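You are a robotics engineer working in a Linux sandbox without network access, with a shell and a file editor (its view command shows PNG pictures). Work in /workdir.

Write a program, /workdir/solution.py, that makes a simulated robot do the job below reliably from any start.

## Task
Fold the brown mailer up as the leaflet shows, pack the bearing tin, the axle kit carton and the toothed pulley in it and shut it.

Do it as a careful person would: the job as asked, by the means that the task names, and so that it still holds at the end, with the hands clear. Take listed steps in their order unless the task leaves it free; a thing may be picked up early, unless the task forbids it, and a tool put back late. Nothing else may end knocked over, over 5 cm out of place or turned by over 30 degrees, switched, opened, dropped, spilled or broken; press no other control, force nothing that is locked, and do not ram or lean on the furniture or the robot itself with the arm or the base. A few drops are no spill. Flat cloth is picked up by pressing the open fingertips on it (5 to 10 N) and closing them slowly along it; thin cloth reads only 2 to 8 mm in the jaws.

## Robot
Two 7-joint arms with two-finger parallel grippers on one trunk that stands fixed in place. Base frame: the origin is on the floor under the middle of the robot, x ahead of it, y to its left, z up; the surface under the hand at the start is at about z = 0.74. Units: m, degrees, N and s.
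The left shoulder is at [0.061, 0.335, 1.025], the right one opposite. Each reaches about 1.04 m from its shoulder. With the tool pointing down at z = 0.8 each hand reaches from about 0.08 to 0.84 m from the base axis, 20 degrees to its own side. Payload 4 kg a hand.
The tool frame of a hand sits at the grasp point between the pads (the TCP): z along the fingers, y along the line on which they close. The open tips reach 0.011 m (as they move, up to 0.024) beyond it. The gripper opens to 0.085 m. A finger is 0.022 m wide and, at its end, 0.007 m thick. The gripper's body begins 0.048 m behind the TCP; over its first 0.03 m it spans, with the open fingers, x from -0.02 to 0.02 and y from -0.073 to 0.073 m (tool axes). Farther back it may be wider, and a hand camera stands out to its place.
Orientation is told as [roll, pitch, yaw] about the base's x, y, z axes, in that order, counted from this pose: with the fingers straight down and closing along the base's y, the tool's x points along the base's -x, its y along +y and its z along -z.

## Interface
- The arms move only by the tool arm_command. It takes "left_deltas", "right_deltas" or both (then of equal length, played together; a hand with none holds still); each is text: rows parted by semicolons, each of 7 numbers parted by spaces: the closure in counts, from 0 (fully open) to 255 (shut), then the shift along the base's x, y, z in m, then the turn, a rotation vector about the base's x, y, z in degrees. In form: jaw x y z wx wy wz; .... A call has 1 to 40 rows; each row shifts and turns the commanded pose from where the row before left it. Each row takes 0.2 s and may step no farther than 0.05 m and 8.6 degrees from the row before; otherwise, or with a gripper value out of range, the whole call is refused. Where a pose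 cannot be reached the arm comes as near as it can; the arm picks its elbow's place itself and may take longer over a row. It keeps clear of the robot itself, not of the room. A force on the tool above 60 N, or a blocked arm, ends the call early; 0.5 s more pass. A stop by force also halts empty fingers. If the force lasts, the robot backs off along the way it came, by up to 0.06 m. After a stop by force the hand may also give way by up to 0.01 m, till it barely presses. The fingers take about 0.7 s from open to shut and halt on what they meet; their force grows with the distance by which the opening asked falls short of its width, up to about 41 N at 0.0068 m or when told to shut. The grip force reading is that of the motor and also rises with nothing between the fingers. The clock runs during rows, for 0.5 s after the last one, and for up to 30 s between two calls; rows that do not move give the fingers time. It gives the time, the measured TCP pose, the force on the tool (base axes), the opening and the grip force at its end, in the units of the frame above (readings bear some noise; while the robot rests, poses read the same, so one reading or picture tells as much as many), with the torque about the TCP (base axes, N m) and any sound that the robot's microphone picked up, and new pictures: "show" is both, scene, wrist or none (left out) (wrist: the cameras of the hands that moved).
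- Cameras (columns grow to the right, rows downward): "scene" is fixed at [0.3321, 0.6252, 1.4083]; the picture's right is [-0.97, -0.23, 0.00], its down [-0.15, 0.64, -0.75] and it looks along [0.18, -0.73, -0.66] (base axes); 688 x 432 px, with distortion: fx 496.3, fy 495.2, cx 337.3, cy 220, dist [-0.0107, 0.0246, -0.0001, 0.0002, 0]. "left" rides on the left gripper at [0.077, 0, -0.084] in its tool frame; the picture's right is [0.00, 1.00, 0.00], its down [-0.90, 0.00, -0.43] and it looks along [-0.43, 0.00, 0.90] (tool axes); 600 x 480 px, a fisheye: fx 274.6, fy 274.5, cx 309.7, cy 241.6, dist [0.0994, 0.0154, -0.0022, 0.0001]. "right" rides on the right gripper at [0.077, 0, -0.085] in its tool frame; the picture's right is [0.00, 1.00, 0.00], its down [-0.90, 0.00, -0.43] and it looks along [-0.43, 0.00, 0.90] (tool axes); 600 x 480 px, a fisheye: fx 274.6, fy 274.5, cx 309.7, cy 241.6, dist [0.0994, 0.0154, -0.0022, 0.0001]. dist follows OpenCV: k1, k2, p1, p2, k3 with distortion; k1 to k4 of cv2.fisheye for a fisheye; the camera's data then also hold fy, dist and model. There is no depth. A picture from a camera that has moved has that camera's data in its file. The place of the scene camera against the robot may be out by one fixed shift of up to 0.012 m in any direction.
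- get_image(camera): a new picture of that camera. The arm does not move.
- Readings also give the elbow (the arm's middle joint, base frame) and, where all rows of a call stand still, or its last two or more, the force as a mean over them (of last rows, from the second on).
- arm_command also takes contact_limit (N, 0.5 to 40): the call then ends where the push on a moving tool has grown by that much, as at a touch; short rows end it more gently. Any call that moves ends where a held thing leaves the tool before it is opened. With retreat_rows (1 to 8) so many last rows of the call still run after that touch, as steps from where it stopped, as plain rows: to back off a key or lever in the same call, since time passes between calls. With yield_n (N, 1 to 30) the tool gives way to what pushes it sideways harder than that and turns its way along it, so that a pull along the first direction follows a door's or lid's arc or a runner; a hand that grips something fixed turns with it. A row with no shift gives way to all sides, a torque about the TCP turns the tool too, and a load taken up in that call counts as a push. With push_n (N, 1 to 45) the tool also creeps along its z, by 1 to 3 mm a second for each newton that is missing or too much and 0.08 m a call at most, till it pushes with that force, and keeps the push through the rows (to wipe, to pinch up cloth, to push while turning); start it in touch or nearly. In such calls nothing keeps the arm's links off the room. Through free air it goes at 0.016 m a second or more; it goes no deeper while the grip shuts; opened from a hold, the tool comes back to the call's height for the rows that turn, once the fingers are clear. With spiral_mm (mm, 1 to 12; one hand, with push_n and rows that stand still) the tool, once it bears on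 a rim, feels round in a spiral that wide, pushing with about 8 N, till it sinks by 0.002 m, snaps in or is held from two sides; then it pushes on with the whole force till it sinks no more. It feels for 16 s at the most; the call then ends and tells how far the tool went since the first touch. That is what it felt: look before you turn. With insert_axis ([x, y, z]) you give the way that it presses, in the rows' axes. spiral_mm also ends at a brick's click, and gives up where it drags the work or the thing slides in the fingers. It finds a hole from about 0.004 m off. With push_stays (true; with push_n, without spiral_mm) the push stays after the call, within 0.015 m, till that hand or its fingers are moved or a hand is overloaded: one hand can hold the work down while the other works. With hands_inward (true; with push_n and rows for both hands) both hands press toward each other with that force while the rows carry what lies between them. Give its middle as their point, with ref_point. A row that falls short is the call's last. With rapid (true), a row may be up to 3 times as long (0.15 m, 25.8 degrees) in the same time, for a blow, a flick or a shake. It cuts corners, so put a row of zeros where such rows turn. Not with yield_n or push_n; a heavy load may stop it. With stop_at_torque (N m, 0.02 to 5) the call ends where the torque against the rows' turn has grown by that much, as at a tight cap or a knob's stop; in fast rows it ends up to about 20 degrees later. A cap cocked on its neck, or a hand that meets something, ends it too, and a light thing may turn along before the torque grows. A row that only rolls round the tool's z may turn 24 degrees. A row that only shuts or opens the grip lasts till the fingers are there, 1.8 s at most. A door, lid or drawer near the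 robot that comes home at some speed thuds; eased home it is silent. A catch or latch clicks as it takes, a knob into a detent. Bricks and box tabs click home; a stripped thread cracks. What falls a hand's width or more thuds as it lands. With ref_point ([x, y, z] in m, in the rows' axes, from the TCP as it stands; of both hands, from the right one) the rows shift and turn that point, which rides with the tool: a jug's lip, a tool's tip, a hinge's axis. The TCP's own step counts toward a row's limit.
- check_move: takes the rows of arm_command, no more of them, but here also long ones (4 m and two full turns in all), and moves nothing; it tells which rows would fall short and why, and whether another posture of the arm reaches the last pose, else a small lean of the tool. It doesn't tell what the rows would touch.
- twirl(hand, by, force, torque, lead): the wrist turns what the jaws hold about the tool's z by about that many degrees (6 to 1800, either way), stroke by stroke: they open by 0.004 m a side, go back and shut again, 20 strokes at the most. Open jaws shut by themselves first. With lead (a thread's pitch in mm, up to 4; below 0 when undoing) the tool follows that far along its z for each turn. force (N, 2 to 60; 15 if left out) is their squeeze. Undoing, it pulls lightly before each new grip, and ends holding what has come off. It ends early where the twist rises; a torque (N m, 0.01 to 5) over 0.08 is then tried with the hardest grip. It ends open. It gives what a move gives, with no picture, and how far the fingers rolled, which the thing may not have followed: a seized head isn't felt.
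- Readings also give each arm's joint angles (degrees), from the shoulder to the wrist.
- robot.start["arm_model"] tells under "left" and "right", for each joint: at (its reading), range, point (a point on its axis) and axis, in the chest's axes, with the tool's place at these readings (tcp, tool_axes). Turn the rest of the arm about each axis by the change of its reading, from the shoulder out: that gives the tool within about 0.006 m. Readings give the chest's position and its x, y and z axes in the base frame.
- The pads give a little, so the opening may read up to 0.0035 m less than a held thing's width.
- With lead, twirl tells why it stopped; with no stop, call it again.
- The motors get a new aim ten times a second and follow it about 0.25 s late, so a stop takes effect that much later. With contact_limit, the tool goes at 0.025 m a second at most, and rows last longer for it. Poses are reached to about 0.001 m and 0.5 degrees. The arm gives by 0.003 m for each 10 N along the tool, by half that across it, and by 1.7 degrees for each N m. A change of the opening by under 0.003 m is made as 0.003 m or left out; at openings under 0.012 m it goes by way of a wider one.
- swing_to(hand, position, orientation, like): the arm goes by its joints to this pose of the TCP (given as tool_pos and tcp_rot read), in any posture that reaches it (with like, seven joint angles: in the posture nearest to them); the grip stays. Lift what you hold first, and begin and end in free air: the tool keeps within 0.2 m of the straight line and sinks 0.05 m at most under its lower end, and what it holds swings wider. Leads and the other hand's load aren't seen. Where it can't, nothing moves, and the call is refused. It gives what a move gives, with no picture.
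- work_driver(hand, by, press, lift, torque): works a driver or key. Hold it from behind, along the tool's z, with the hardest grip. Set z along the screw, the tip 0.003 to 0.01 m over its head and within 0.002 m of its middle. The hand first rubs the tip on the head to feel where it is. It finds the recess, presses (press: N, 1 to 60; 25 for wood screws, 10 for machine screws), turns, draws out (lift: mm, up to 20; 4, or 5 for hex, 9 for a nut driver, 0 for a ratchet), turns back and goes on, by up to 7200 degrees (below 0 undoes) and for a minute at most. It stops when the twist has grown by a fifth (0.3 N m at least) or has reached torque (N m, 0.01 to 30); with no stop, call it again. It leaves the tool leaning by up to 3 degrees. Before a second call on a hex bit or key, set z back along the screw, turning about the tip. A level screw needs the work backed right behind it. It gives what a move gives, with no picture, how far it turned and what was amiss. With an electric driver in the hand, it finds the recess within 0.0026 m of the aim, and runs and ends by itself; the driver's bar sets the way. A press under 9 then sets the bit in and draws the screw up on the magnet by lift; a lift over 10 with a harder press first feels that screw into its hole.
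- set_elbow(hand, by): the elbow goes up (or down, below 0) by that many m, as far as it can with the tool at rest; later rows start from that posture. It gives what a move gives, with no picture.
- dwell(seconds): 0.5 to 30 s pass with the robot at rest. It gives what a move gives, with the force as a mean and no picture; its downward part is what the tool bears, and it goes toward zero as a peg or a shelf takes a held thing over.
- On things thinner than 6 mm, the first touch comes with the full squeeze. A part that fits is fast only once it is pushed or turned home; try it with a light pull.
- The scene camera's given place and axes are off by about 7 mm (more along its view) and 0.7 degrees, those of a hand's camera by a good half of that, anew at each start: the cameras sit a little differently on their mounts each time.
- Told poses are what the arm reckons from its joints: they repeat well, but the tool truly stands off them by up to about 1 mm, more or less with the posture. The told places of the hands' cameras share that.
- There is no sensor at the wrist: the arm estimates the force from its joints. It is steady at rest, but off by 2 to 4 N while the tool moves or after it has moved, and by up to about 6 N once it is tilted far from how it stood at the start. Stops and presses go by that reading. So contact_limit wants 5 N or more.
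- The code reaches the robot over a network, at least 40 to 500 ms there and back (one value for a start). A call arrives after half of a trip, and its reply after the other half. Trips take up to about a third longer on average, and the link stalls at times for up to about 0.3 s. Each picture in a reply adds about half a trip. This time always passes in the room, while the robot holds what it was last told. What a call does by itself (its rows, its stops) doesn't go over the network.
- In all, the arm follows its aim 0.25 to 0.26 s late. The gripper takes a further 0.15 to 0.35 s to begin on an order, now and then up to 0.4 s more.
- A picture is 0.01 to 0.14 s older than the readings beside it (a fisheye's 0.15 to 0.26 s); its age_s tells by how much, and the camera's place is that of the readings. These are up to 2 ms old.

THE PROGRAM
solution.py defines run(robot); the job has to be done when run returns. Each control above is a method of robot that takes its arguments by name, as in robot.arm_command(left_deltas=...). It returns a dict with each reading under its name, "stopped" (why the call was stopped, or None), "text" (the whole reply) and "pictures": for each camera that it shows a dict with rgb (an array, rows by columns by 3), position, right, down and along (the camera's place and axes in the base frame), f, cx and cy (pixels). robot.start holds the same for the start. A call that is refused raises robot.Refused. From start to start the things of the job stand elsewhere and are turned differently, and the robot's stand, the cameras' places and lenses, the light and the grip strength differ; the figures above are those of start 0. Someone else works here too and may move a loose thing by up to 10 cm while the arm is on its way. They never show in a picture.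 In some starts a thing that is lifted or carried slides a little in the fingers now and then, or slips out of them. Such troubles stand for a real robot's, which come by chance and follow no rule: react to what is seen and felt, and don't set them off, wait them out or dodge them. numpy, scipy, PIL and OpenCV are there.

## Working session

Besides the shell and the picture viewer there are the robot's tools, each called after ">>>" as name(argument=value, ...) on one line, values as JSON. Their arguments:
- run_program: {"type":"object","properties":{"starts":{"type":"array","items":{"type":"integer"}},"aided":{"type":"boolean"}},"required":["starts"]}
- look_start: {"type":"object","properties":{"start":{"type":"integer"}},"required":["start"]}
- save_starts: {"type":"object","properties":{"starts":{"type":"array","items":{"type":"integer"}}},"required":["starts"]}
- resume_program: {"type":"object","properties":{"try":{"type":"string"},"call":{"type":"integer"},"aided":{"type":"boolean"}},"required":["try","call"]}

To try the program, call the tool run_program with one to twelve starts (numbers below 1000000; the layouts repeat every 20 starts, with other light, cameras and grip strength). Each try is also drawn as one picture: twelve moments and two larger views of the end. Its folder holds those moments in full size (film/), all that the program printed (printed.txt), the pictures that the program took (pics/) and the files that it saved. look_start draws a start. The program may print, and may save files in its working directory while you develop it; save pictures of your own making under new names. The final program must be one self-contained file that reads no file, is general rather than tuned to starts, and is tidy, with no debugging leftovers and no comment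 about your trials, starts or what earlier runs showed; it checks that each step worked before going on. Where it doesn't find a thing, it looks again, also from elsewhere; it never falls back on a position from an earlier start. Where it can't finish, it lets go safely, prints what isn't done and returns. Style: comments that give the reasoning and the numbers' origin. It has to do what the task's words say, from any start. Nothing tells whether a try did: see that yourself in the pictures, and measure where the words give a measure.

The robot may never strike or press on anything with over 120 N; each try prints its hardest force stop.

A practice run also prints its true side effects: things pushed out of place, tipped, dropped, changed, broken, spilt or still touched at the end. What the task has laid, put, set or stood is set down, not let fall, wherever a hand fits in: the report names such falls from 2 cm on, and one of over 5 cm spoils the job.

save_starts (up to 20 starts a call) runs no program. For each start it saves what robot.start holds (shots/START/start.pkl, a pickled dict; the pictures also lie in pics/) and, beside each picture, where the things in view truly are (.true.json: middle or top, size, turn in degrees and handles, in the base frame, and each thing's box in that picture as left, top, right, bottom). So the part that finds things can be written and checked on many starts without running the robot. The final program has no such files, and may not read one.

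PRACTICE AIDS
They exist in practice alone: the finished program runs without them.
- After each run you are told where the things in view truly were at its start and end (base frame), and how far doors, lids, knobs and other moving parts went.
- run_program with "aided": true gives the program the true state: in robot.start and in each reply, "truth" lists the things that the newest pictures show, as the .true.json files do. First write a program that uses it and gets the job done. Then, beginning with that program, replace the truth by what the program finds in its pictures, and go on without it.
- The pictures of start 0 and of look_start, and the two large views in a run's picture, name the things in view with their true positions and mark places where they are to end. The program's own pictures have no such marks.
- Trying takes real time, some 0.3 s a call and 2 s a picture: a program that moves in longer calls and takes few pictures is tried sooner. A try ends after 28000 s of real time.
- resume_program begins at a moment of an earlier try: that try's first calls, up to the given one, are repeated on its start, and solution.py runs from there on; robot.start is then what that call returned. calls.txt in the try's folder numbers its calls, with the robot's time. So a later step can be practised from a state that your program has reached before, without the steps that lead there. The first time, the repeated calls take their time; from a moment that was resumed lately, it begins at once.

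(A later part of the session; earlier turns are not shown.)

```bash
cd /workdir/src; cat p3_eyes.py p4_moves.py
```

```text
# ---------------------------------------------------------------- the pictures

MATCH = 0.15  # a right fit leaves under a tenth of the card unexplained, a wrong one a third
PIXEL = 1 / 275  # about what one pixel of a hand's camera spans, in radians


def square(n):
    return np.ones((n, n), np.uint8)


def grown(mask, n):
    return cv2.dilate(np.uint8(mask), square(n)) > 0


def opened(mask, n):
    return cv2.morphologyEx(np.uint8(mask), cv2.MORPH_OPEN, square(n)) > 0


def blobs(mask, least):
    """The connected parts of a mask that have at least that many pixels, the largest first."""
    _, labels, stats, _ = cv2.connectedComponentsWithStats(np.uint8(mask))
    areas = stats[1:, cv2.CC_STAT_AREA]
    return [labels == i + 1 for i in np.argsort(-areas) if areas[i] >= least]


def thinned(rows, most):
    return rows[np.linspace(0, len(rows) - 1, most).astype(int)] if len(rows) > most else rows


class View:
    """A picture from a hand's fisheye camera, its pixels sorted by colour.

    Colours are log ratios of red and blue to green, counted from the table's own, which takes out
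    the light and the camera's cast. Card is warmer than the table by about 0.8 (red minus blue).
    """

    def __init__(self, hand, picture, error):
        self.hand, self.lens = hand, picture
        self.told_at = 1000 * np.array(picture['position'])
        self.told_R = np.stack([picture[axis] for axis in ('right', 'down', 'along')], 1)
        self.mount(error)
        rgb = cv2.GaussianBlur(np.float32(picture['rgb']), (0, 0), 0.7) + 4
        self.pixels = np.moveaxis(np.indices(rgb.shape[:2])[::-1], 0, -1)
        red, blue, light = np.log(rgb[..., 0] / rgb[..., 1]), np.log(rgb[..., 2] / rgb[..., 1]), rgb.mean(2)
        x, y = np.moveaxis(self.on_plane(self.pixels)[..., :2], -1, 0)
        grey = (abs(x - 500) < 150) & (abs(y) < 600) & (abs(red - blue + 0.1) < 0.3) & (abs(red + blue) < 0.3) & (light > 70)
        if grey.sum() < 500:
            grey = light >= np.median(light)
        self.red, self.blue = red - np.median(red[grey]), blue - np.median(blue[grey])
        self.light = light / np.median(light[grey])
        self.warmth, self.chroma = self.red - self.blue, np.hypot(self.red, self.blue)
        self.hue = np.degrees(np.arctan2(self.blue, self.red))
        self.glare = rgb.min(2) > 240
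        self.card = (self.warmth > 0.45) & (abs(self.hue + 50) < 18) & (self.light > 0.12)
        self.table = opened((self.chroma < 0.16) & (self.light > 0.5), 3)

    def mount(self, error):
        """Moves the camera from its told place: a shift and a turn along its own axes."""
        self.at = self.told_at + self.told_R @ error[:3]
        self.R = self.told_R @ Rotation.from_rotvec(np.radians(error[3:])).as_matrix()

    def bent(self, angle):
        return angle * np.polyval([*self.lens['dist'][::-1], 1], angle ** 2)

    def project(self, points):
        x, y, z = np.moveaxis((points - self.at) @ self.R, -1, 0)
        aside = np.hypot(x, y) + 1e-9
        scale = self.bent(np.minimum(np.arctan2(aside, z), 1.5)) / aside
        return np.stack([self.lens['f'] * x * scale + self.lens['cx'], self.lens['fy'] * y * scale + self.lens['cy']], -1)

    def rays(self, pixels):
        """Unit vectors in the camera's axes."""
        x, y = (pixels[..., 0] - self.lens['cx']) / self.lens['f'], (pixels[..., 1] - self.lens['cy']) / self.lens['fy']
        aside, angles = np.hypot(x, y) + 1e-9, np.linspace(0, 1.5, 300)
        angle = np.interp(aside, self.bent(angles), angles)
        return np.stack([x / aside * np.sin(angle), y / aside * np.sin(angle), np.cos(angle)], -1)

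    def on_plane(self, pixels, height=0.0):
        """Where these pixels' rays come down to that height over the table; far off if they never do."""
        rays = self.rays(pixels) @ self.R.T
        return self.at + rays * (TABLE + height - self.at[2]) / np.minimum(rays[..., 2:], -1e-3)

    def sample(self, image, points):
        """The image's values where these points show, and 0 outside the picture."""
        column, row = np.moveaxis(np.round(self.project(points)).astype(int), -1, 0)
        inside = (column >= 0) & (column < image.shape[1]) & (row >= 0) & (row < image.shape[0])
        return np.where(inside, image[row * inside, column * inside], 0)

    def trace(self, near, far):
        """Finds card against the table between these x; beyond, the floor and the leaflet's drawings are brown too."""
        x, y = np.moveaxis(self.on_plane(self.pixels)[..., :2], -1, 0)
        zone = (x > near) & (x < far) & (abs(y) < 560)
        card = opened(self.card & zone, 3)
        table = sum(blobs(self.table & zone, 600), np.zeros_like(zone))  # but not what shows through the slots
        self.verdict = card.astype(np.int8) - table
        probes = self.pixels[::8, ::8][self.verdict[::8, ::8] != 0]
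        self.probes, self.probe_is_card = self.rays(probes), card[probes[:, 1], probes[:, 0]]
        level, between = self.warmth - 0.36, grown(card, 7) & grown(table, 7) & zone
        outline = []
        for step in ((0, 1), (1, 0)):
            beside = np.roll(level, (-step[1], -step[0]), (0, 1))
            crossing = between & (level * beside < 0)
            outline.append(self.pixels[crossing] + np.outer(level[crossing] / (level - beside)[crossing], step))
        self.outline = self.rays(thinned(np.vstack(outline), 700))
        return self


# ---------------------------------------------------------------- matching the mailer to pictures

def slab(outline):
    return np.array([(u, v, w) for w in (0, CARD) for u, v in outline], float)


SLABS = {name: slab(panel.outline) for name, panel in PANELS.items()}
FIRST_CORNER = np.cumsum([0] + [len(corners) for corners in SLABS.values()])


def corners_at(angles):
    """The corners of all panels in one array, in the mailer's frame."""
    return np.vstack([SLABS[name] @ R.T + t for name in PANELS for R, t in [placing(name, angles)]])


def normals(a, b):
    n = np.cross(a, b)
    return n / np.linalg.norm(n, axis=-1, keepdims=True)


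def nearest_edges(view, corners, rays):
    """How many pixels each ray passes outside the mailer's silhouette, and the two corners of the edge it is nearest.

    Each panel is convex, so it shows as a convex cone; the mailer is the union of those cones.
    """
    seen = (corners - view.at) @ view.R
    distance, edges = np.full(len(rays), np.inf), np.zeros((len(rays), 2), int)
    for first, last in zip(FIRST_CORNER, FIRST_CORNER[1:]):
        own = seen[first:last]
        flat = own @ axes(-own.mean(0), np.array([0.6, 0.8, 1e-3]))
        ring = first + cv2.convexHull(np.float32(flat[:, :2] / np.maximum(flat[:, 2:], 1)), returnPoints=False).ravel()
        pairs = np.stack([np.roll(ring, -1), ring], 1)
        outside = rays @ normals(seen[pairs[:, 0]], seen[pairs[:, 1]]).T / PIXEL
        nearer = outside.max(1) < distance
        distance[nearer], edges[nearer] = outside.max(1)[nearer], pairs[outside.argmax(1)[nearer]]
    return distance, edges


def mismatch(views, corners):
    """The area in which pictures and model disagree about what is card, as a part of the card's area."""
    wrong = 0
    for view in views:
        distance, _ = nearest_edges(view, corners, view.probes)
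        wrong += np.sum(np.where(view.probe_is_card, distance, -distance) > 2)
    return wrong / max(1, sum(view.probe_is_card.sum() for view in views))


def fit_outline(views, model, guess, spread):
    """The parameters for which model(parameters), the mailer's corners, best follows the traced outlines.

    Gauss-Newton with weights that shut out points ever nearer the silhouette, so that a hand in
    the way does no harm. `spread` tells how far each parameter may reasonably be from its guess.
    """
    def residuals(values, edges):
        corners, parts = model(values), []
        for view, pairs in zip(views, edges):
            seen = (corners - view.at) @ view.R
            # The traced outline runs 0.7 pixels inside the card's true edge.
            parts.append(np.sum(view.outline * normals(seen[pairs[:, 0]], seen[pairs[:, 1]]), 1) / PIXEL + 0.7)
        return np.concatenate(parts)

    values = np.array(guess, float)
    for reach_px in (24, 16, 12, 8, 6, 5, 4, 3, 3, 2.5, 2.5):
        corners = model(values)
        edges = [nearest_edges(view, corners, view.outline)[1] for view in views]
        off = residuals(values, edges)
        slope = np.stack([residuals(values + 0.01 * step, edges) - off for step in np.eye(len(values))], 1) / 0.01
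        weight = np.maximum(0, 1 - (off / reach_px) ** 2) ** 2 / 10  # some ten neighbours err together
        prior = 1 / np.square(spread)
        values -= np.linalg.solve(slope.T * weight @ slope + np.diag(prior), slope.T * weight @ off + prior * (values - guess))
    model(values)
    return values


def lattice(panel):
    outline = np.float32(panel.outline)
    return np.reshape([(u, v, CARD) for u in range(-220, 221, 22) for v in range(-110, 290, 22)
                       if cv2.pointPolygonTest(outline, (u, v), False) > 0], (-1, 3))


def likely_places(views, angles, xs, ys, yaws):
    """Of a grid of places, a few distinct ones at which most of the mailer would show as card."""
    spots = np.vstack([lattice(panel) @ R.T + t for name, panel in PANELS.items() for R, t in [placing(name, angles)]])
    origins = np.array([(x, y, TABLE) for x in xs for y in ys], float)
    scores = np.array([sum(view.sample(view.verdict, origins[:, None] + spots @ rot(W, yaw).T).sum(1) for view in views)
                       for yaw in yaws])
    places = []
    for turn, origin in zip(*np.unravel_index(np.argsort(-scores, axis=None)[:300], scores.shape)):
        place = Frame(*origins[origin, :2], yaws[turn])
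        if all(place.apart(other) > 50 for other in places):
            places.append(place)
    return places[:4]


# ---------------------------------------------------------------- the things to pack in pictures

def coloured_blobs(view, item):
    """The pixels of each patch in the thing's colour. Glare may turn much of the carton pale or white."""
    tint = (abs(wrap(view.hue - item.hue)) < 20) & (view.light > 0.15)
    strong = opened(tint & (view.chroma > (0.18 if item.is_round else 0.5)), 2)
    if strong.sum() < 25:
        return []
    patch = tint & (view.chroma > 0.45 * np.median(view.chroma[strong]))  # about halfway across a blurred edge
    if not item.is_round:
        patch |= opened(tint & (view.chroma > 0.12) & (view.light > 1.1) | view.glare, 3)
    joined = cv2.morphologyEx(np.uint8(opened(patch, 2)), cv2.MORPH_CLOSE, square(7))
    return [view.pixels[blob] for blob in blobs(joined, 80) if np.sum(blob & strong) > 25]


def sighting(view, item, floor):
    """Where the thing lies if this picture shows all of its top, else None.

    Its shaded sides may or may not pass for its colour, so it is placed by the edges of its top
    that face away from the camera.
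    """
    for pixels in coloured_blobs(view, item):
        points = view.on_plane(pixels, floor + item.height)
        (x, y), size, yaw = cv2.minAreaRect(np.float32(points[:, :2]))
        away = np.array([x, y, TABLE]) - view.at
        frame = Frame(x, y, np.degrees(np.arctan2(away[1], away[0])) if item.is_round else yaw + 90 * (size[0] < size[1]))
        local, slant = frame.to_local(points)[:, :2], (away @ frame.R)[:2] / -away[2]
        half, allowed = np.array([item.length, item.width]) / 2, 3 + 2 * PIXEL * norm(away)
        extra = local.max(0) - local.min(0) - 2 * half
        whole = (pixels.min(0) > 2).all() and (pixels.max(0) < view.pixels[-1, -1] - 2).all()
        if whole and norm(slant) < 1.4 and all(extra > -allowed) and all(extra < allowed + item.height * abs(slant)):
            middle = (local.max(0) + local.min(0) + np.maximum(extra, 0) * np.clip(4 * slant, -1, 1)) / 2
            return Frame(*frame.to_base([*middle, 0])[:2], frame.yaw)
    return None


class Eyes:
    """Keeps the mailer and the things to pack up to date from the hands' cameras."""

    def __init__(self, robot, box):
        self.robot, self.box = robot, box
        self.mounts = {k: np.zeros(6) for k in SIDE}
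        self.table_edge = self.leaflet_x = None
        self.latest = []

    def pictures(self, hands=SIDE):
        self.latest = [View(k, self.robot.get_image(camera=SIDE[k])['pictures'][SIDE[k]], self.mounts[k]) for k in hands]
        return self.latest

    def find_bounds(self, views):
        """Finds the table's front edge and the nearest point of the leaflet's foot."""
        xs, ys = np.arange(100, 900, 4.0), np.arange(-500, 501, 4.0)
        grid = np.stack([*np.meshgrid(xs, ys, indexing='ij'), np.full((len(xs), len(ys)), TABLE)], -1)
        table = sum(view.sample(view.table, grid) for view in views) > 0
        self.table_edge = xs[np.argmax(table.mean(1) > 0.5)]
        # The leaflet's white is warmer than the table by 0.16; two cameras must agree on it.
        paper = sum(view.sample((abs(view.warmth - 0.19) < 0.09) & (view.light > 1.0), grid) for view in views) > 1
        parts = blobs(opened(paper & (grid[..., 0] > self.table_edge + 350), 2), 150)
        self.leaflet_x = min([xs[-1]] + [grid[part][:, 0].min() - 8 for part in parts])

    def traced(self, views):
        return [view.trace(self.table_edge + 6, self.leaflet_x) for view in views]

    def survey(self, views):
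        """Finds the flat blank anywhere on the table, and from it how the cameras sit on their mounts."""
        def model(values):
            for view in views:
                view.mount(values[3:9] if view.hand == RIGHT else values[9:])
            return Frame(*values[:3]).to_base(flat)

        self.find_bounds(views)
        self.traced(views)
        flat = corners_at({})
        for place in likely_places(views[-2:], {}, np.arange(self.table_edge + 60, 680, 20), np.arange(-300, 301, 20), np.arange(-180, 180, 8)):
            # The task gives the cameras' errors: some 4 mm, more along the view, and 0.4 degrees in all.
            values = fit_outline(views, model, [*place] + [0] * 12, [50, 50, 20] + [4, 4, 8, 0.3, 0.3, 0.3] * 2)
            self.fitness = [mismatch([view], model(values)) for view in views]
            if max(self.fitness) < MATCH:
                self.box.frame, self.mounts = Frame(*values[:3]), {RIGHT: values[3:9], LEFT: values[9:]}
                return True
        return False

    def find_item(self, item, views, floor=0.0):
        """Takes the thing's place from the nearest camera that shows all of it."""
        found = [(norm(frame.origin - view.at), frame) for view in views for frame in [sighting(view, item, floor)] if frame]
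        if found:
            item.frame = min(found)[1]
        return bool(found)

    def spot_item(self, item, views, floor=0.0):
        """The middle of the largest patch in the thing's colour: rough, but it does for a thing partly hidden."""
        patches = [(len(pixels), view.on_plane(pixels, floor + item.height).mean(0).tolist())
                   for view in views for pixels in coloured_blobs(view, item)]
        patches = [(size, spot) for size, spot in patches if self.table_edge < spot[0] < self.leaflet_x and abs(spot[1]) < 620]
        return np.array(max(patches)[1]) if patches else None

    def match(self, views, frame, creases):
        """The mailer's place and creases that best fit the pictures, from a guess of the place."""
        def corners(frame, angles):
            return frame.to_base(corners_at(angles))

        def refined(frame, angles):
            values = fit_outline(views, lambda values: corners(Frame(*values[:3]), {**angles, **dict(zip(spread, values[3:]))}),
                                 [*frame] + [angles[name] for name in spread], [20, 20, 10, *spread.values()])
            return Frame(*values[:3]), {**angles, **dict(zip(spread, values[3:]))}

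        angles = self.box.angles
        spread = dict.fromkeys(creases, 10)
        if angles[wall(BACK)] > 30:  # the lid is up in the air, where it may have been brushed
            spread = {**dict.fromkeys(['lid', 'tuck flap', *map(wing, SIDE), *map(wall, END)], 2), **spread}
        frame, angles = refined(frame, angles)
        for name in creases:  # a crease may be too far off for the fit to find it
            def cost(angle):
                return mismatch(views, corners(frame, {**angles, name: angle})) + abs(angle - angles[name]) / 1e4

            best = min([angles[name], *range(-20, 131, 8)], key=cost)
            if best != angles[name]:
                frame, angles = refined(frame, {**angles, name: best})
        return mismatch(views, corners(frame, angles)), frame, angles

    def choose_shape(self, views, shapes):
        """Of these sets of crease angles, takes the one that looks most like the pictures."""
        self.traced(views)
        self.box.angles.update(min(shapes, key=lambda shape: mismatch(
            views, self.box.frame.to_base(corners_at({**self.box.angles, **shape})))))

    def follow_mailer(self, views, creases):
        """Updates the mailer's place and these creases. If it isn't where it was, 15 cm around are searched."""
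        self.traced(views)
        x, y, yaw = self.box.frame
        best = self.match(views, self.box.frame, creases)
        if best[0] > MATCH / 3:
            around = np.arange(-150, 151, 12)
            for place in likely_places(views, self.box.angles, x + around, y + around, yaw + np.arange(-48, 49, 6))[:2]:
                best = min(best, self.match(views, place, creases), key=lambda found: found[0])
        self.fitness = best[0]
        if best[0] > MATCH:
            return False
        self.box.frame = best[1]
        self.box.angles.update(best[2])
        return True


# ---------------------------------------------------------------- where the hands go, in the mailer's frame

def on_face(point, normal, R, gap=0.0):
    """The fingertips (each 22 by 7 at its end) just touch a face at that point."""
    return Pose(point + normal * (11 * abs(R[:, 0] @ normal) + (7 + gap / 2) * abs(R[:, 1] @ normal)), R, gap)


def pressing(u, v, up, camera, gap=0.0, w=CARD):
    return on_face(np.array([u, v, w], float), W, axes(up, camera), gap)


def viewing(k):
    """Beside the mailer, clear of the upright lid, with the camera looking in and down on all of it."""
    return Pose(np.array([k * 200.0, -10, 150]), axes(W + k * U, -k * U))


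def overlooking(k):
    """The camera over the open box, so that no wall hides its floor."""
    return viewing(k)._replace(tip=np.array([k * 10.0, -38, 165]))


def flap_hold(k):
    """Two fingertips 92 apart on the flat side flap, far enough out for a wing to swing past."""
    return pressing(k * 205, 0, W + 0.55 * k * U, -k * U, OPEN)


def front_grip(k, wall_angle, gap=0.0):
    """The fingers astride the front wall beside its notch, with no camera toward the other hand."""
    R, t = placing(wall(FRONT), {wall(FRONT): wall_angle})
    return Pose(R @ np.array([k * 30, -102, CARD / 2]) + t, R @ axes(0.3 * k * U - V, k * U), gap)


def tipping(k, pose, angle):
    """The pose turned with the box as that is tipped onto its bottom edge on side k."""
    R, edge = rot(V, k * angle), k * OUTER_CREASE * U
    return pose._replace(tip=edge + R @ (pose.tip - edge), R=R @ pose.R)


def pad_edge_at(point, lean, outward, camera, gap, finger):
    """The end of the outer (+1) or inner (-1) pad at a point, the wrist leaning outward."""
    inward = W * sin(lean) - outward * cos(lean)
    return Pose(point + finger * inward * gap / 2, axes(outward * sin(lean) + W * cos(lean), camera), gap)


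def lifting(hinge, outward, length, angle, lean):
    """Where the end of a finger has to be to carry the free edge of a flap up to that angle.

    Nothing gets under card that lies flat, so at first the finger presses on the cut edge (5 mm of
    give in the arm make about 10 N) and lifts it by friction. Once there is room the fingertip
    slides 12 mm under the flap and simply pushes it.
    """
    along, below = outward * cos(angle) + W * sin(angle), outward * sin(angle) - W * cos(angle)
    point = np.array([*hinge, CARD / 2]) + below * CARD / 2
    if angle >= 70:
        return point + along * (length - 12)
    point += along * (length - np.interp(angle, [20, 45], [5.3, 0]))
    return point - (outward * sin(lean) + W * cos(lean)) * np.interp(angle, [30, 70], [0, 12])


def ear_lift(e, angle):
    """The outer pad of the half-open right hand lifts an ear, which so ends up between the fingers."""
    lean = np.interp(angle, [0, 10], [8, 20])
    return pad_edge_at(lifting((EAR_CREASE, e * 88), U, 51, angle, lean), lean, U, e * V, 36.0, 1)


def ear_grip(e, wall_angle, ear_angle=None, gap=0.0, off=0.0):
    """The right hand holds the right ear of an end wall by its faces.

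    The ear is flattened as the wall rises, and bent back a little past 110 degrees, where the hand
    would otherwise come down on the side flap.
    """
    if ear_angle is None:
        ear_angle = np.interp(wall_angle, [0, 88, 110, 146], [80, 0, -5, -25])
    R, t = placing(ear(RIGHT, e), {wall(e): wall_angle, ear(RIGHT, e): ear_angle})
    slant, v = (26, 96) if e == BACK else (16, 101)
    return Pose(R @ np.array([104, e * v, CARD / 2 + off]) + t, R @ axes(U * cos(slant) + e * V * sin(slant), e * V), gap)


def ear_push(k, e, wall_angle, ear_angle, off=0.0):
    """The shut fingers on the outside of an ear, 30 mm above the wall's crease.

    At the back the hand starts low, to pass under the lid's wing, and ends leaning away from the lid.
    While it is low its camera is turned up, or the wrist's last joint would run into its stop.
    """
    point, normal = outer_face(ear(k, e), {wall(e): wall_angle, ear(k, e): ear_angle},
                               k * (EAR_CREASE + np.interp(ear_angle, [45, 90], [41, 36])), e * (BACK_CREASE + 30), off)
    steps = [-10, 20, 45, 65, 90, 130, 170]
    out = np.interp(ear_angle, steps, [62, 62, 58, 48, 34, 15, 0] if e == BACK else [20, 20, 20, 20, 20, 12, 0])
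    forward = np.interp(ear_angle, steps, [-14, -8, 5, 14, 21, 25, 26] if e == BACK else [0, 0, 0, 0, -2, -6, -8])
    camera = W * np.interp(out, [34, 62], [0, 0.55]) - V
    return on_face(point, normal, axes(W + k * U * tan(out) - V * tan(forward) / cos(out), camera))


def back_nudge(k, wall_angle, off=0.0):
    """The shut fingers on the outside of the back wall; they come from the side, under the lid's wing."""
    face = outer_face(wall(BACK), {wall(BACK): wall_angle}, k * 68, BACK_CREASE + 52, off)
    return on_face(*face, axes(0.8 * k * U + 0.55 * V + 0.45 * W, V))


def side_scoop(k):
    """The shut fingers 12 mm under the end of a side flap that has been tipped 40 mm off the table."""
    return Pose(np.array([k * 214.0, -6, 11]), axes(k * U * sin(50) + W * cos(50), -V), 0.0)


def side_fork(k, outer, bend):
    """The inner finger rolls the inner wall over while the outer one comes up behind the outer wall.

    `bend` is the sum of the two upper creases. A crease yields at about 14 degrees, and the one
    nearer the base bears the greater moment, so it takes nearly all of the first 100 degrees.
    """
    inner = np.interp(bend, [0, 26, 103], [0, 13, 13])
    names = side_panels(k)
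    total = outer + bend
    point, _ = outer_face(names[2], dict(zip(names, (outer, bend - inner, inner))),
                          k * (INNER_CREASE + np.interp(total, [100, 180], [46, 38])), -6,
                          np.interp(total, [50, 100, 180], [9, 7, 1]))
    return pad_edge_at(point, np.interp(total, [40, 100, 140, 180], [62, 55, 42, 32]), k * U, -V, 57.0, -1)


def side_pinch(k, lean, w, gap=57.0, u=92):
    """The outer pad at the outside of the side wall, the inner one on the inner wall."""
    return pad_edge_at(np.array([k * u, -6.0, w]), lean, k * U, -V, gap, 1)


def side_press(u, w, gap):
    """The fingers astride a side wall. The palm is 72 behind their tips, as high as the wall; leaning makes it touch first."""
    return Pose(np.array([u, 14.0, w]), axes(W - V * tan(28), -V), gap)


def rim_hold(k):
    """The shut fingers on top of a finished side wall, leaning out of the other hand's way."""
    return pressing(k * 80, -22, W + 1.1 * k * U, -V, w=RIM)


def wall_pinch(k, gap=0.0):
    """The fingers astride the front half of a finished side wall."""
    return Pose(np.array([k * 85.0, -22, 48]), axes(W - 0.05 * V, -V), gap)


def wing_axes(k, angles):
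    """The hand comes from the side, a little from above, its pads parallel to the lid."""
    return placing('lid', angles)[0] @ axes(k * U * cos(15) + V * sin(15), V)


def wing_push(k, angles, wing_angle, off=0.0, gap=60.0):
    """The front finger of the open hand on the outside of a wing; the other one is behind the lid."""
    point, normal = outer_face(wing(k), {**angles, wing(k): wing_angle}, k * (WING_CREASE + 48), LID_CREASE + 60, off)
    R = wing_axes(k, angles)
    y = R[:, 1] * np.sign(R[:, 1] @ placing('lid', angles)[0] @ W)
    corners = [-3.5 * y, 3.5 * y, 8.5 * y - 8 * R[:, 2]]  # the fingertip's section; its back is slanted
    stand_off = 11 * abs(R[:, 0] @ normal) + max(-corner @ normal for corner in corners)
    return Pose(point + normal * stand_off - y * (gap / 2 + 3.5), R, gap)


def lid_grip(k, angles, gap=0.0, u=55):
    """The fingers astride the lid and the wing folded flat on it."""
    R, t = placing('lid', angles)
    return Pose(R @ np.array([k * u, LID_CREASE + 70, CARD]) + t, wing_axes(k, angles), gap)


def tuck_push(k, angles, tuck_angle, distance, off=0.0):
    """The shut fingers on the outside of the tuck flap, that far from its crease."""
    forward = np.interp(tuck_angle + angles['lid'], [60, 180], [0, 28])
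    # Near the hand that holds the lid, so that the push does not twist the lid in its fingers.
    face = outer_face('tuck flap', {**angles, 'tuck flap': tuck_angle}, -k * 20, TUCK_CREASE + distance, off)
    return on_face(*face, axes(W + 0.25 * k * U - V * tan(forward), -V))


def lid_press(k, angles, off=0.0):
    """The shut fingers on top of the lid, just behind the tuck flap."""
    return on_face(*outer_face('lid', angles, k * 10, TUCK_CREASE - 15, off), axes(W + 0.25 * k * U - 0.1 * V, -V))
```

```bash
cd /workdir/src; sed -n 1,420p p5_job.py
```

```text
# ---------------------------------------------------------------- laying out the table

def distance_to_blank(frame, point):
    """From a point of the table to the flat blank lying at that frame; below 0 on it."""
    u, v = frame.to_local(point)[:2]
    return -max(cv2.pointPolygonTest(np.float32(panel.outline), (float(u), float(v)), True) for panel in PANELS.values())


def sliding_path(start, goal, leaflet_x):
    """Small steps from one place of the flat blank to another, pulled back from the leaflet."""
    corners = np.array([(u, v, 0) for panel in PANELS.values() for u, v in panel.outline], float)
    limit = leaflet_x - 12
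    at_first = max(limit, start.to_base(corners)[:, 0].max())
    path = []
    for part in np.linspace(0, 1, int(start.apart(goal) / 12) + 2):
        frame = start.toward(goal, part)
        over = frame.to_base(corners)[:, 0].max() - np.interp(part, [0, 0.3], [at_first, limit])
        path.append(frame._replace(x=frame.x - max(0, over)))
    return path


def caging(corner, slack, w):
    """The shut fingers in a corner between an ear and a side flap, the camera toward the other hand."""
    a, b = corner
    return Pose(np.array([a * (137.3 + 11 + slack), b * (58.2 + 8 + slack), w]), axes(W, -a * U), 0.0)


def best_cage(path):
    """The pair of opposite corners in which the hands can follow most of the path, and how much."""
    def possible(corners, frame):
        poses = {k: caging(corners[k], 0, 0).in_base(frame) for k in SIDE}
        across = poses[LEFT].tip - poses[RIGHT].tip
        # Beyond 72 degrees one arm would have to reach over the other.
        return across[1] > norm(across) * cos(72) and all(258 < stretch(k, poses[k]) < 720 for k in SIDE)

    def followed(corners):
        return len(list(itertools.takewhile(lambda frame: possible(corners, frame), path)))

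    pairs = [{RIGHT: (a, b), LEFT: (-a, -b)} for a in (1, -1) for b in (1, -1)]
    corners = max(pairs, key=lambda pair: (followed(pair), pair[RIGHT][0]))
    return corners, followed(corners)


# x, distance from the middle, height, heading and inward lean of the hands as they look over the table.
TOUR = ((460, 230, 200, 90, 40), (500, 200, 260, 178, 0), (450, 270, 280, 10, 0), (480, 370, 250, 90, 30),
        (560, 230, 260, 90, 30), (400, 340, 280, 140, 0))

# Where a thing goes in the box, the v at which it comes down past the rim, and how the hand leans:
# `forward` keeps the gripper's body off the upright lid, `inward` its knuckles off the side walls.
Slot = namedtuple('Slot', 'u v entry forward inward')
SLOTS = {'bearing tin': Slot(-26, 29, -6, 20, 14), 'axle kit carton': Slot(37, 4, -2, 10, 17),
         'toothed pulley': Slot(-20, -20, -24, 0, 10)}

# Outer wall, wall top and inner wall as a side flap may be met: flat, sprung back from each stage of the roll, rolled.
SIDE_SHAPES = ((0, 0, 0), (22, 5, 5), (46, 8, 5), (48, 42, 15), (50, 45, 55), (90, 90, 90))


# ---------------------------------------------------------------- the job

class Job:
    def __init__(self, robot):
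        self.arms = Arms(robot)
        self.box = Mailer()
        self.items = [Item('bearing tin', 49, 49, 132), Item('axle kit carton', 84, 34, -84), Item('toothed pulley', 51, 51, 56)]
        self.eyes = Eyes(robot, self.box)
        # Where the folding is done: square to the robot, the lid away from it, well within both arms' reach.
        self.workplace = Frame(460.0, 0.0, -90.0)
        self.carried = dict.fromkeys(SIDE)

    # ------------------------------------------------------------ small moves

    def go(self, k, *poses, **options):
        return self.arms.move({k: [pose.in_base(self.box.frame) for pose in poses]}, **options)

    def go_both(self, ways, **options):
        return self.arms.move({k: [pose.in_base(self.box.frame) for pose in poses] for k, poses in ways.items()}, **options)

    def told(self, k):
        return self.arms.told[k].in_frame(self.box.frame)

    def felt(self, k):
        return self.arms.measured(k).in_frame(self.box.frame)

    def withdraw(self, *hands):
        """Straight up, then out to the side from where the hand looks on."""
        frame = self.box.frame if self.box.angles[wall(BACK)] > 30 else self.workplace
        ways = {}
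        for k in hands:
            if norm(self.arms.told[k].tip - viewing(k).in_base(frame).tip) < 8:
                continue
            up = self.arms.told[k].in_frame(frame).raised_to(140)
            up = up.shifted(V * np.clip(-12 - up.tip[1], -10, 0))  # away from the lid
            out = up._replace(tip=np.array([k * max(170, k * up.tip[0]), -20, up.tip[2]]))  # it turns beside the box only
            ways[k] = [pose.in_base(frame) for pose in (up, out, viewing(k), viewing(k))]
        if ways:
            self.arms.move(ways)
        for k in hands:
            if k in ways:
                self.arms.settle(k)
            if self.arms.wrist_flipped(k):
                # A swing may stray by 200 mm, so it is made well away from the lid.
                far = viewing(k).shifted(140 * k * U + 110 * W).in_base(frame)
                self.arms.move({k: [far]})
                self.arms.swing(k, far)
                self.arms.move({k: [viewing(k).in_base(frame)] * 2})

    def let_go(self):
        """Sets down or releases what the hands hold, and backs them out the way they point."""
        for k in SIDE:
            self.arms.settle(k)
            if self.carried[k] and self.holds(k, self.carried[k]):
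                self.set_down(k)
            if self.arms.gap(k) > self.arms.told[k].gap + 1.5:
                self.release(k, self.arms.gap(k) + 16)
        for k in SIDE:
            u, _, w = self.workplace.to_local(self.arms.told[k].tip)
            if w < 140 or abs(u) < 150:
                self.arms.move({k: [self.arms.told[k].drawn_back(85).slow(15)]})
            self.withdraw(k)

    def release(self, k, gap):
        self.arms.move({k: [self.arms.told[k].with_gap(min(OPEN, gap))] * 2})
        self.carried[k] = None

    def set_down(self, k):
        """Lowers a held thing till it bears, beside the box unless it is inside already."""
        pose = self.told(k)
        if abs(pose.tip[0]) < 150 and pose.tip[2] > 50:
            pose = pose.raised_to(105)
            self.go(k, pose, pose.shifted((k * 190 - pose.tip[0]) * U))
        self.go(k, self.told(k).shifted(-self.told(k).tip[2] * W).slow(5), contact_limit=8)

    def look(self, *creases, hands=SIDE):
        """Updates the mailer's place, these creases and the loose things; returns how far the mailer had moved."""
        before, views = self.box.frame, self.eyes.pictures(hands)
        if not self.eyes.follow_mailer(views, creases):
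            raise Trouble('the mailer does not look as it should')
        for item in self.loose_items():
            self.eyes.find_item(item, views)
        return before.apart(self.box.frame)

    def press(self, k, pose, force):
        """Comes down on the card from just above it and keeps pressing; returns the height it stands at."""
        self.go(k, pose.shifted(15 * W), pose.shifted(3 * W).slow(6))
        self.bear_down(k, force)
        return self.felt(k).tip[2] - pose.tip[2]

    def bear_down(self, k, force):
        self.go(k, *[self.told(k)] * 5, push_n=force, push_stays=True)
        self.arms.settle(k)

    def hold_down(self, k, pose, height=60):
        """One hand pins the mailer to the table. It looks again on the way, in case the mailer was moved."""
        for _ in range(4):
            up = self.told(k).raised_to(height)
            self.go(k, up._replace(R=pose.R), pose.raised_to(up.tip[2]), *[pose.raised_to(height)] * 2)
            if self.look() < 4:
                break
        off = self.press(k, pose, 22)
        if abs(off) > 5:
            raise Trouble('the %s hand came down %.0f mm off the card' % (SIDE[k], off))

    def lift_flap(self, k, lift):
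        """Brings a flat flap upright while the other hand holds the card behind its crease."""
        start = lift(0)
        beside = start.shifted(12 * k * U)
        self.go(k, beside.raised_to(max(100, self.told(k).tip[2])), beside.shifted(15 * W), beside.shifted(15 * W))
        self.arms.settle(k)
        # The edge is only 3 mm high, so the table is felt for rather than trusted to the millimetre.
        self.go(k, beside.shifted(4 * W).slow(6), beside.shifted(-2.5 * W).slow(2.5), beside.shifted(-2.5 * W))
        down = (np.clip(self.felt(k).tip[2] - beside.tip[2], -2.5, 2) - 0.7) * W
        self.go(k, beside.shifted(down), start.shifted(down).slow(3.1), start.shifted(down))
        print('edge', down[2].round(1), self.felt(k).tip - start.tip, self.arms.force(k))  # DEV
        stroke = (1, 2, 4, 6, 9, 12, 16, 20, 25, 30, 36, 43, 50, 57, 64, 72, 80, 90)
        if self.go(k, *[lift(a).shifted(down * max(0, 1 - a / 10)) for a in stroke], contact_limit=25):
            raise Trouble('the fingertip did not get under the card')

    # ------------------------------------------------------------ the things to pack

    def loose_items(self):
        return [item for item in self.items if not item.packed]

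    def over_floor(self, point):
        return all(abs(self.box.frame.to_local(point)[:2]) < (EAR_CREASE, BACK_CREASE))

    def nearer_hand(self, item):
        return LEFT if item.frame.y > self.box.frame.y else RIGHT

    def grasp_for(self, k, item, forward):
        """The grasp, in the base frame, that leaves the fingers and the elbow most room.

        The hand leans about the line on which it closes, so the pads stay upright on the thing.
        """
        if item.is_round:
            headings = np.arange(40, 221, 15)
        else:
            along = -k * item.frame.yaw % 180
            headings = [h for h in (along, along + 180) if 10 < h < 300]
        centre = item.frame.origin + W * item.height / 2
        depth = (item.height / 2 - 3.8 - 11 * sin(forward)) / cos(forward)  # the pads' corners clear flat card

        def grasp(heading):
            R = upright(k, heading)
            R = rot(R[:, 1], -forward) @ R
            return Pose(centre + depth * R[:, 2], R, item.width)

        def room(heading):
            pose = grasp(heading)
            fingers = [centre + side * pose.R[:, 1] * (item.width / 2 + 16) for side in (1, -1)]
            gaps = [distance_to_item(other, finger) - 13 for finger in fingers
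                    for other in self.loose_items() if other is not item]
            gaps += [self.eyes.leaflet_x - finger[0] - 13 for finger in fingers]
            return min([20, stretch(k, pose) - 255] + gaps) - abs(heading - 90) / 100

        return grasp(max(headings, key=room))

    def still_there(self, item, k):
        """From close above, sees whether the thing lies within 12 mm of where it was, and notes just where."""
        before, views = item.frame, self.eyes.pictures([k])
        if self.eyes.find_item(item, views):
            turn = 0 if item.is_round else wrap(item.frame.yaw - before.yaw, 180)
            item.frame = item.frame._replace(yaw=before.yaw + turn)
            return item.frame.apart(before, 40) < 12
        spot = self.eyes.spot_item(item, views)
        if spot is not None and distance_to_item(item, spot) < 0:  # glare hides a part of it
            return True
        self.search(item)
        return False

    def pick(self, item, forward):
        """Grips a thing where it lies, and returns the hand that has it."""
        for _ in range(5):
            k = self.nearer_hand(item)
            if self.box.angles[wall(BACK)] > 30:
                self.pull_clear(k, item)
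            grasp, before = self.grasp_for(k, item, forward), item.frame
            ready = grasp._replace(gap=min(OPEN, item.width + 18))
            high = max(self.arms.told[k].tip[2], TABLE + 120)
            self.arms.move({k: [self.arms.told[k].raised_to(high), ready.raised_to(high), *[ready.shifted(45 * W)] * 2]})
            self.arms.settle(k)
            if self.still_there(item, k):
                grasp, ready = (pose.in_frame(before).in_base(item.frame) for pose in (grasp, ready))
                self.arms.move({k: [ready.shifted(20 * W)]})
                if not self.arms.move({k: [ready.slow(5)]}, contact_limit=10):
                    shut = grasp.with_gap(item.width - 12)
                    self.arms.move({k: [shut] * 3})
                    if self.holds(k, item):
                        self.carried[k] = item
                        return k
                self.arms.move({k: [self.arms.told[k].with_gap(ready.gap), ready.shifted(60 * W)]})
            if self.nearer_hand(item) != k:
                self.withdraw(k)
        raise Trouble('the %s could not be picked up' % item.name)

    def holds(self, k, item):
        return item.width - 7 < self.arms.gap(k) < item.width + 4

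    def drag(self, k, start, goal):
        """Presses the shut fingertips on a thing's top and slides it; they grip better than what it lies on."""
        self.withdraw(k)
        self.go(k, viewing(k)._replace(R=start.R), start.drawn_back(110), start.drawn_back(22).slow(20))
        self.go(k, *[self.told(k)] * 14, push_n=7)  # it creeps down at 3 mm a row
        self.arms.settle(k)
        self.go(k, self.told(k).shifted(goal - start.tip).slow(4), self.told(k).shifted(goal - start.tip), push_n=7)
        self.arms.settle(k)
        self.go(k, self.told(k).drawn_back(110).slow(20))
        self.withdraw(k)

    def pull_clear(self, k, item):
        """Draws a thing out sideways if it lies so near the box that the hand would meet a wall or a wing."""
        if self.over_floor(item.frame.origin):
            raise Trouble('the %s has fallen into the box' % item.name)
        u, v, _ = self.box.frame.to_local(item.frame.origin)
        if abs(u) < 165 and self.box.angles[side_panels(k)[0]] > 45:
            start = pressing(u, v, W + 0.6 * k * U - (0.25 * V if v < BACK_CREASE else -0.25 * V), -V, w=item.height)
            self.drag(k, start, start.tip + (k * 185 - u) * U)
            self.look()

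    def search(self, item):
        """Looks for a thing in the box and over the whole table."""
        self.withdraw(*SIDE)
        if not self.eyes.find_item(item, self.eyes.pictures()):
            found = any(self.eyes.find_item(item, views) for views in self.tour())
            self.withdraw(*SIDE)
            if not found:
                raise Trouble('the %s is nowhere to be seen' % item.name)

    def tour(self):
        """Yields pictures of the table from one pair of places after another, with the wrists turned between."""
        for x, y, z, heading, lean in TOUR:
            poses = {k: Pose(np.array([x, -k * y, TABLE + z]), rot(U, k * lean) @ upright(k, heading)) for k in SIDE}
            self.arms.move({k: [self.arms.told[k].raised_to(TABLE + 200), pose, pose] for k, pose in poses.items()})
            yield self.eyes.pictures()

    def park(self, item, is_free):
        """Sets a thing down at the nearest spot that the folding leaves alone."""
        others = [other for other in self.items if other is not item]
        spots = [np.array([x, y, TABLE]) for x in range(360, 601, 20) for y in range(-560, 561, 20)
                 if self.eyes.table_edge + 70 < x < self.eyes.leaflet_x - 110 and y * item.frame.y > 0]
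        spots.sort(key=lambda spot: norm(spot - item.frame.origin))
        spot = next((spot for spot in spots if is_free(spot, item.radius + 10)
                     and all(distance_to_item(other, spot) > item.radius + 35 for other in others)), None)
        if spot is None:
            raise Trouble('there is no room for the ' + item.name)
        k = self.pick(item, 0 if stretch(self.nearer_hand(item), Pose(item.frame.origin, STRAIGHT_DOWN)) > 275 else 12)
        shut = self.arms.told[k]
        there = shut.shifted(spot - item.frame.origin)
        self.arms.move({k: [shut.shifted(24 * W).slow(12), there.shifted(24 * W).slow(25), there.shifted(0.5 * W).slow(6)]}, carrying=True)
        shift = self.arms.told[k].tip - shut.tip
        item.frame = item.frame._replace(x=item.frame.x + shift[0], y=item.frame.y + shift[1])
        self.release(k, item.width + 14)
        self.arms.move({k: [self.arms.told[k].shifted(90 * W)] * 2})
        self.still_there(item, k)

    # ------------------------------------------------------------ getting ready

    def survey(self):
        # The hand that starts nearer the middle goes first, to make room for the other.
        for k in sorted(SIDE, key=lambda k: -k * self.arms.told[k].tip[1]):
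            self.arms.swing(k, viewing(k).shifted(30 * k * U + 50 * W).in_base(self.workplace))
        views = []
        for more in self.tour():
            views = views[-4:] + more  # three turns of each wrist tell how its camera sits
            if len(views) == 6 and self.eyes.survey(views):
                break
        else:
            raise Trouble('the mailer is nowhere to be seen')
        # 230 mm to the leaflet leave room for a hand behind the upright lid.
        self.workplace = self.workplace._replace(x=np.clip(self.eyes.leaflet_x - 230, 440, 470))
        for item in self.items:
            if not self.eyes.find_item(item, views):
                self.search(item)
        self.withdraw(*SIDE)

    def clear_table(self, path, slack=0):
        """Moves aside whatever the blank would sweep, or a hand would meet at the side flaps."""
        def is_free(point, radius):
            u, v, _ = self.workplace.to_local(point)
            in_reach = abs(u) < 305 + radius and -200 < v < 130 + radius
            return not in_reach and all(distance_to_blank(frame, point) > radius + 25 for frame in path[1::2])

        for _ in range(7):
            in_the_way = [item for item in self.items if not is_free(item.frame.origin, item.radius - slack)]
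            if not in_the_way:
                return
            self.park(max(in_the_way, key=lambda item: abs(item.frame.y)), is_free)
        raise Trouble('the table could not be cleared')

    def square_up(self):
        """Slides the flat blank into place, caged between two fingertips."""
        goal = self.workplace._replace(x=min(self.workplace.x, self.eyes.leaflet_x - 312))  # the blank is 298 long
        for _ in range(7):
            self.clear_table(sliding_path(self.box.frame, goal, self.eyes.leaflet_x))
            if self.box.frame.apart(goal) < 15:
                return
            self.withdraw(*SIDE)
            path = sliding_path(self.box.frame, goal, self.eyes.leaflet_x)
            corners, count = best_cage(path)
            if count < 2:
                raise Trouble('the blank lies out of reach')
            self.go_both({k: [self.told(k).raised_to(110), caging(corners[k], 9, 110), caging(corners[k], 9, 70)] for k in SIDE})
            for k in SIDE:
                self.arms.settle(k)
            if self.look() > 10:
                continue
            self.go_both({k: [caging(corners[k], 9, 10), caging(corners[k], 9, 0.4).slow(4), caging(corners[k], 1.5, 0.4).slow(4)]
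                          for k in SIDE})
            self.arms.move({k: [caging(corners[k], 1.5, 0.4).in_base(frame) for frame in path[1:count]] for k in SIDE})
            self.box.frame = path[count - 1]
            self.go_both({k: [caging(corners[k], 5, 0.4), caging(corners[k], 5, 20).slow(10), caging(corners[k], 5, 60)] for k in SIDE})
            self.withdraw(*SIDE)
            self.look()
        raise Trouble('the blank could not be slid into place')

    def carry_back(self, k):
        """Slides the box to the workplace by what the hand holds of it."""
        self.arms.move({k: [self.told(k).in_base(self.workplace).slow(12)]})
        self.box.frame = self.workplace

    def get_ready(self, *creases):
        """Sees how things stand before a step, and puts right what has been moved since the last."""
        angles = self.box.angles
        self.withdraw(*SIDE)
        if not self.eyes.follow_mailer(self.eyes.pictures(), creases):
            found = any(self.eyes.follow_mailer(views, creases) for views in self.tour())
            self.withdraw(*SIDE)
            if not found:
                raise Trouble('the mailer does not look as it should')
        for item in self.loose_items():
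            self.eyes.find_item(item, self.eyes.latest)
        if angles[wall(BACK)] < 5:
            self.square_up()
        elif angles[wall(FRONT)] > 55 and angles['lid'] < 20 and self.box.frame.apart(self.workplace) > 35:
            self.take_front_wall(RIGHT)
            self.carry_back(RIGHT)
            self.leave_front_wall(RIGHT)
            self.look(*map(wall, END))
        if angles[side_panels(LEFT)[0]] < 80:
            self.clear_table([self.box.frame] * 2, slack=25)
            self.withdraw(*SIDE)

    # ------------------------------------------------------------ folding

    def take_ear(self, e):
        """The right hand grips the right ear of an end wall, as a handle for it; the left one pins the blank."""
        angles = self.box.angles
        if angles[wall(e)] < 20:
            self.hold_down(LEFT, pressing(-38, e * 88, W - 0.5 * U, U, 40.0), 60 + 3 * angles[wall(e)])
            angles[wall(e)] = 0
            self.look()
            self.lift_flap(RIGHT, lambda a: ear_lift(e, a))
            self.go(RIGHT, ear_grip(e, 0, 88, 36, 12), ear_grip(e, 0, 80, 36, 4), *[ear_grip(e, 0)] * 3)
            self.withdraw(LEFT)
            self.go(LEFT, flap_hold(LEFT).raised_to(60))
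            self.press(LEFT, flap_hold(LEFT), 22)
        else:  # a wall that is part way up holds its ear out already
            self.hold_down(LEFT, flap_hold(LEFT))
            ready = ear_grip(e, angles[wall(e)], max(angles[ear(RIGHT, e)], 65 - angles[wall(e)]), 50)
```

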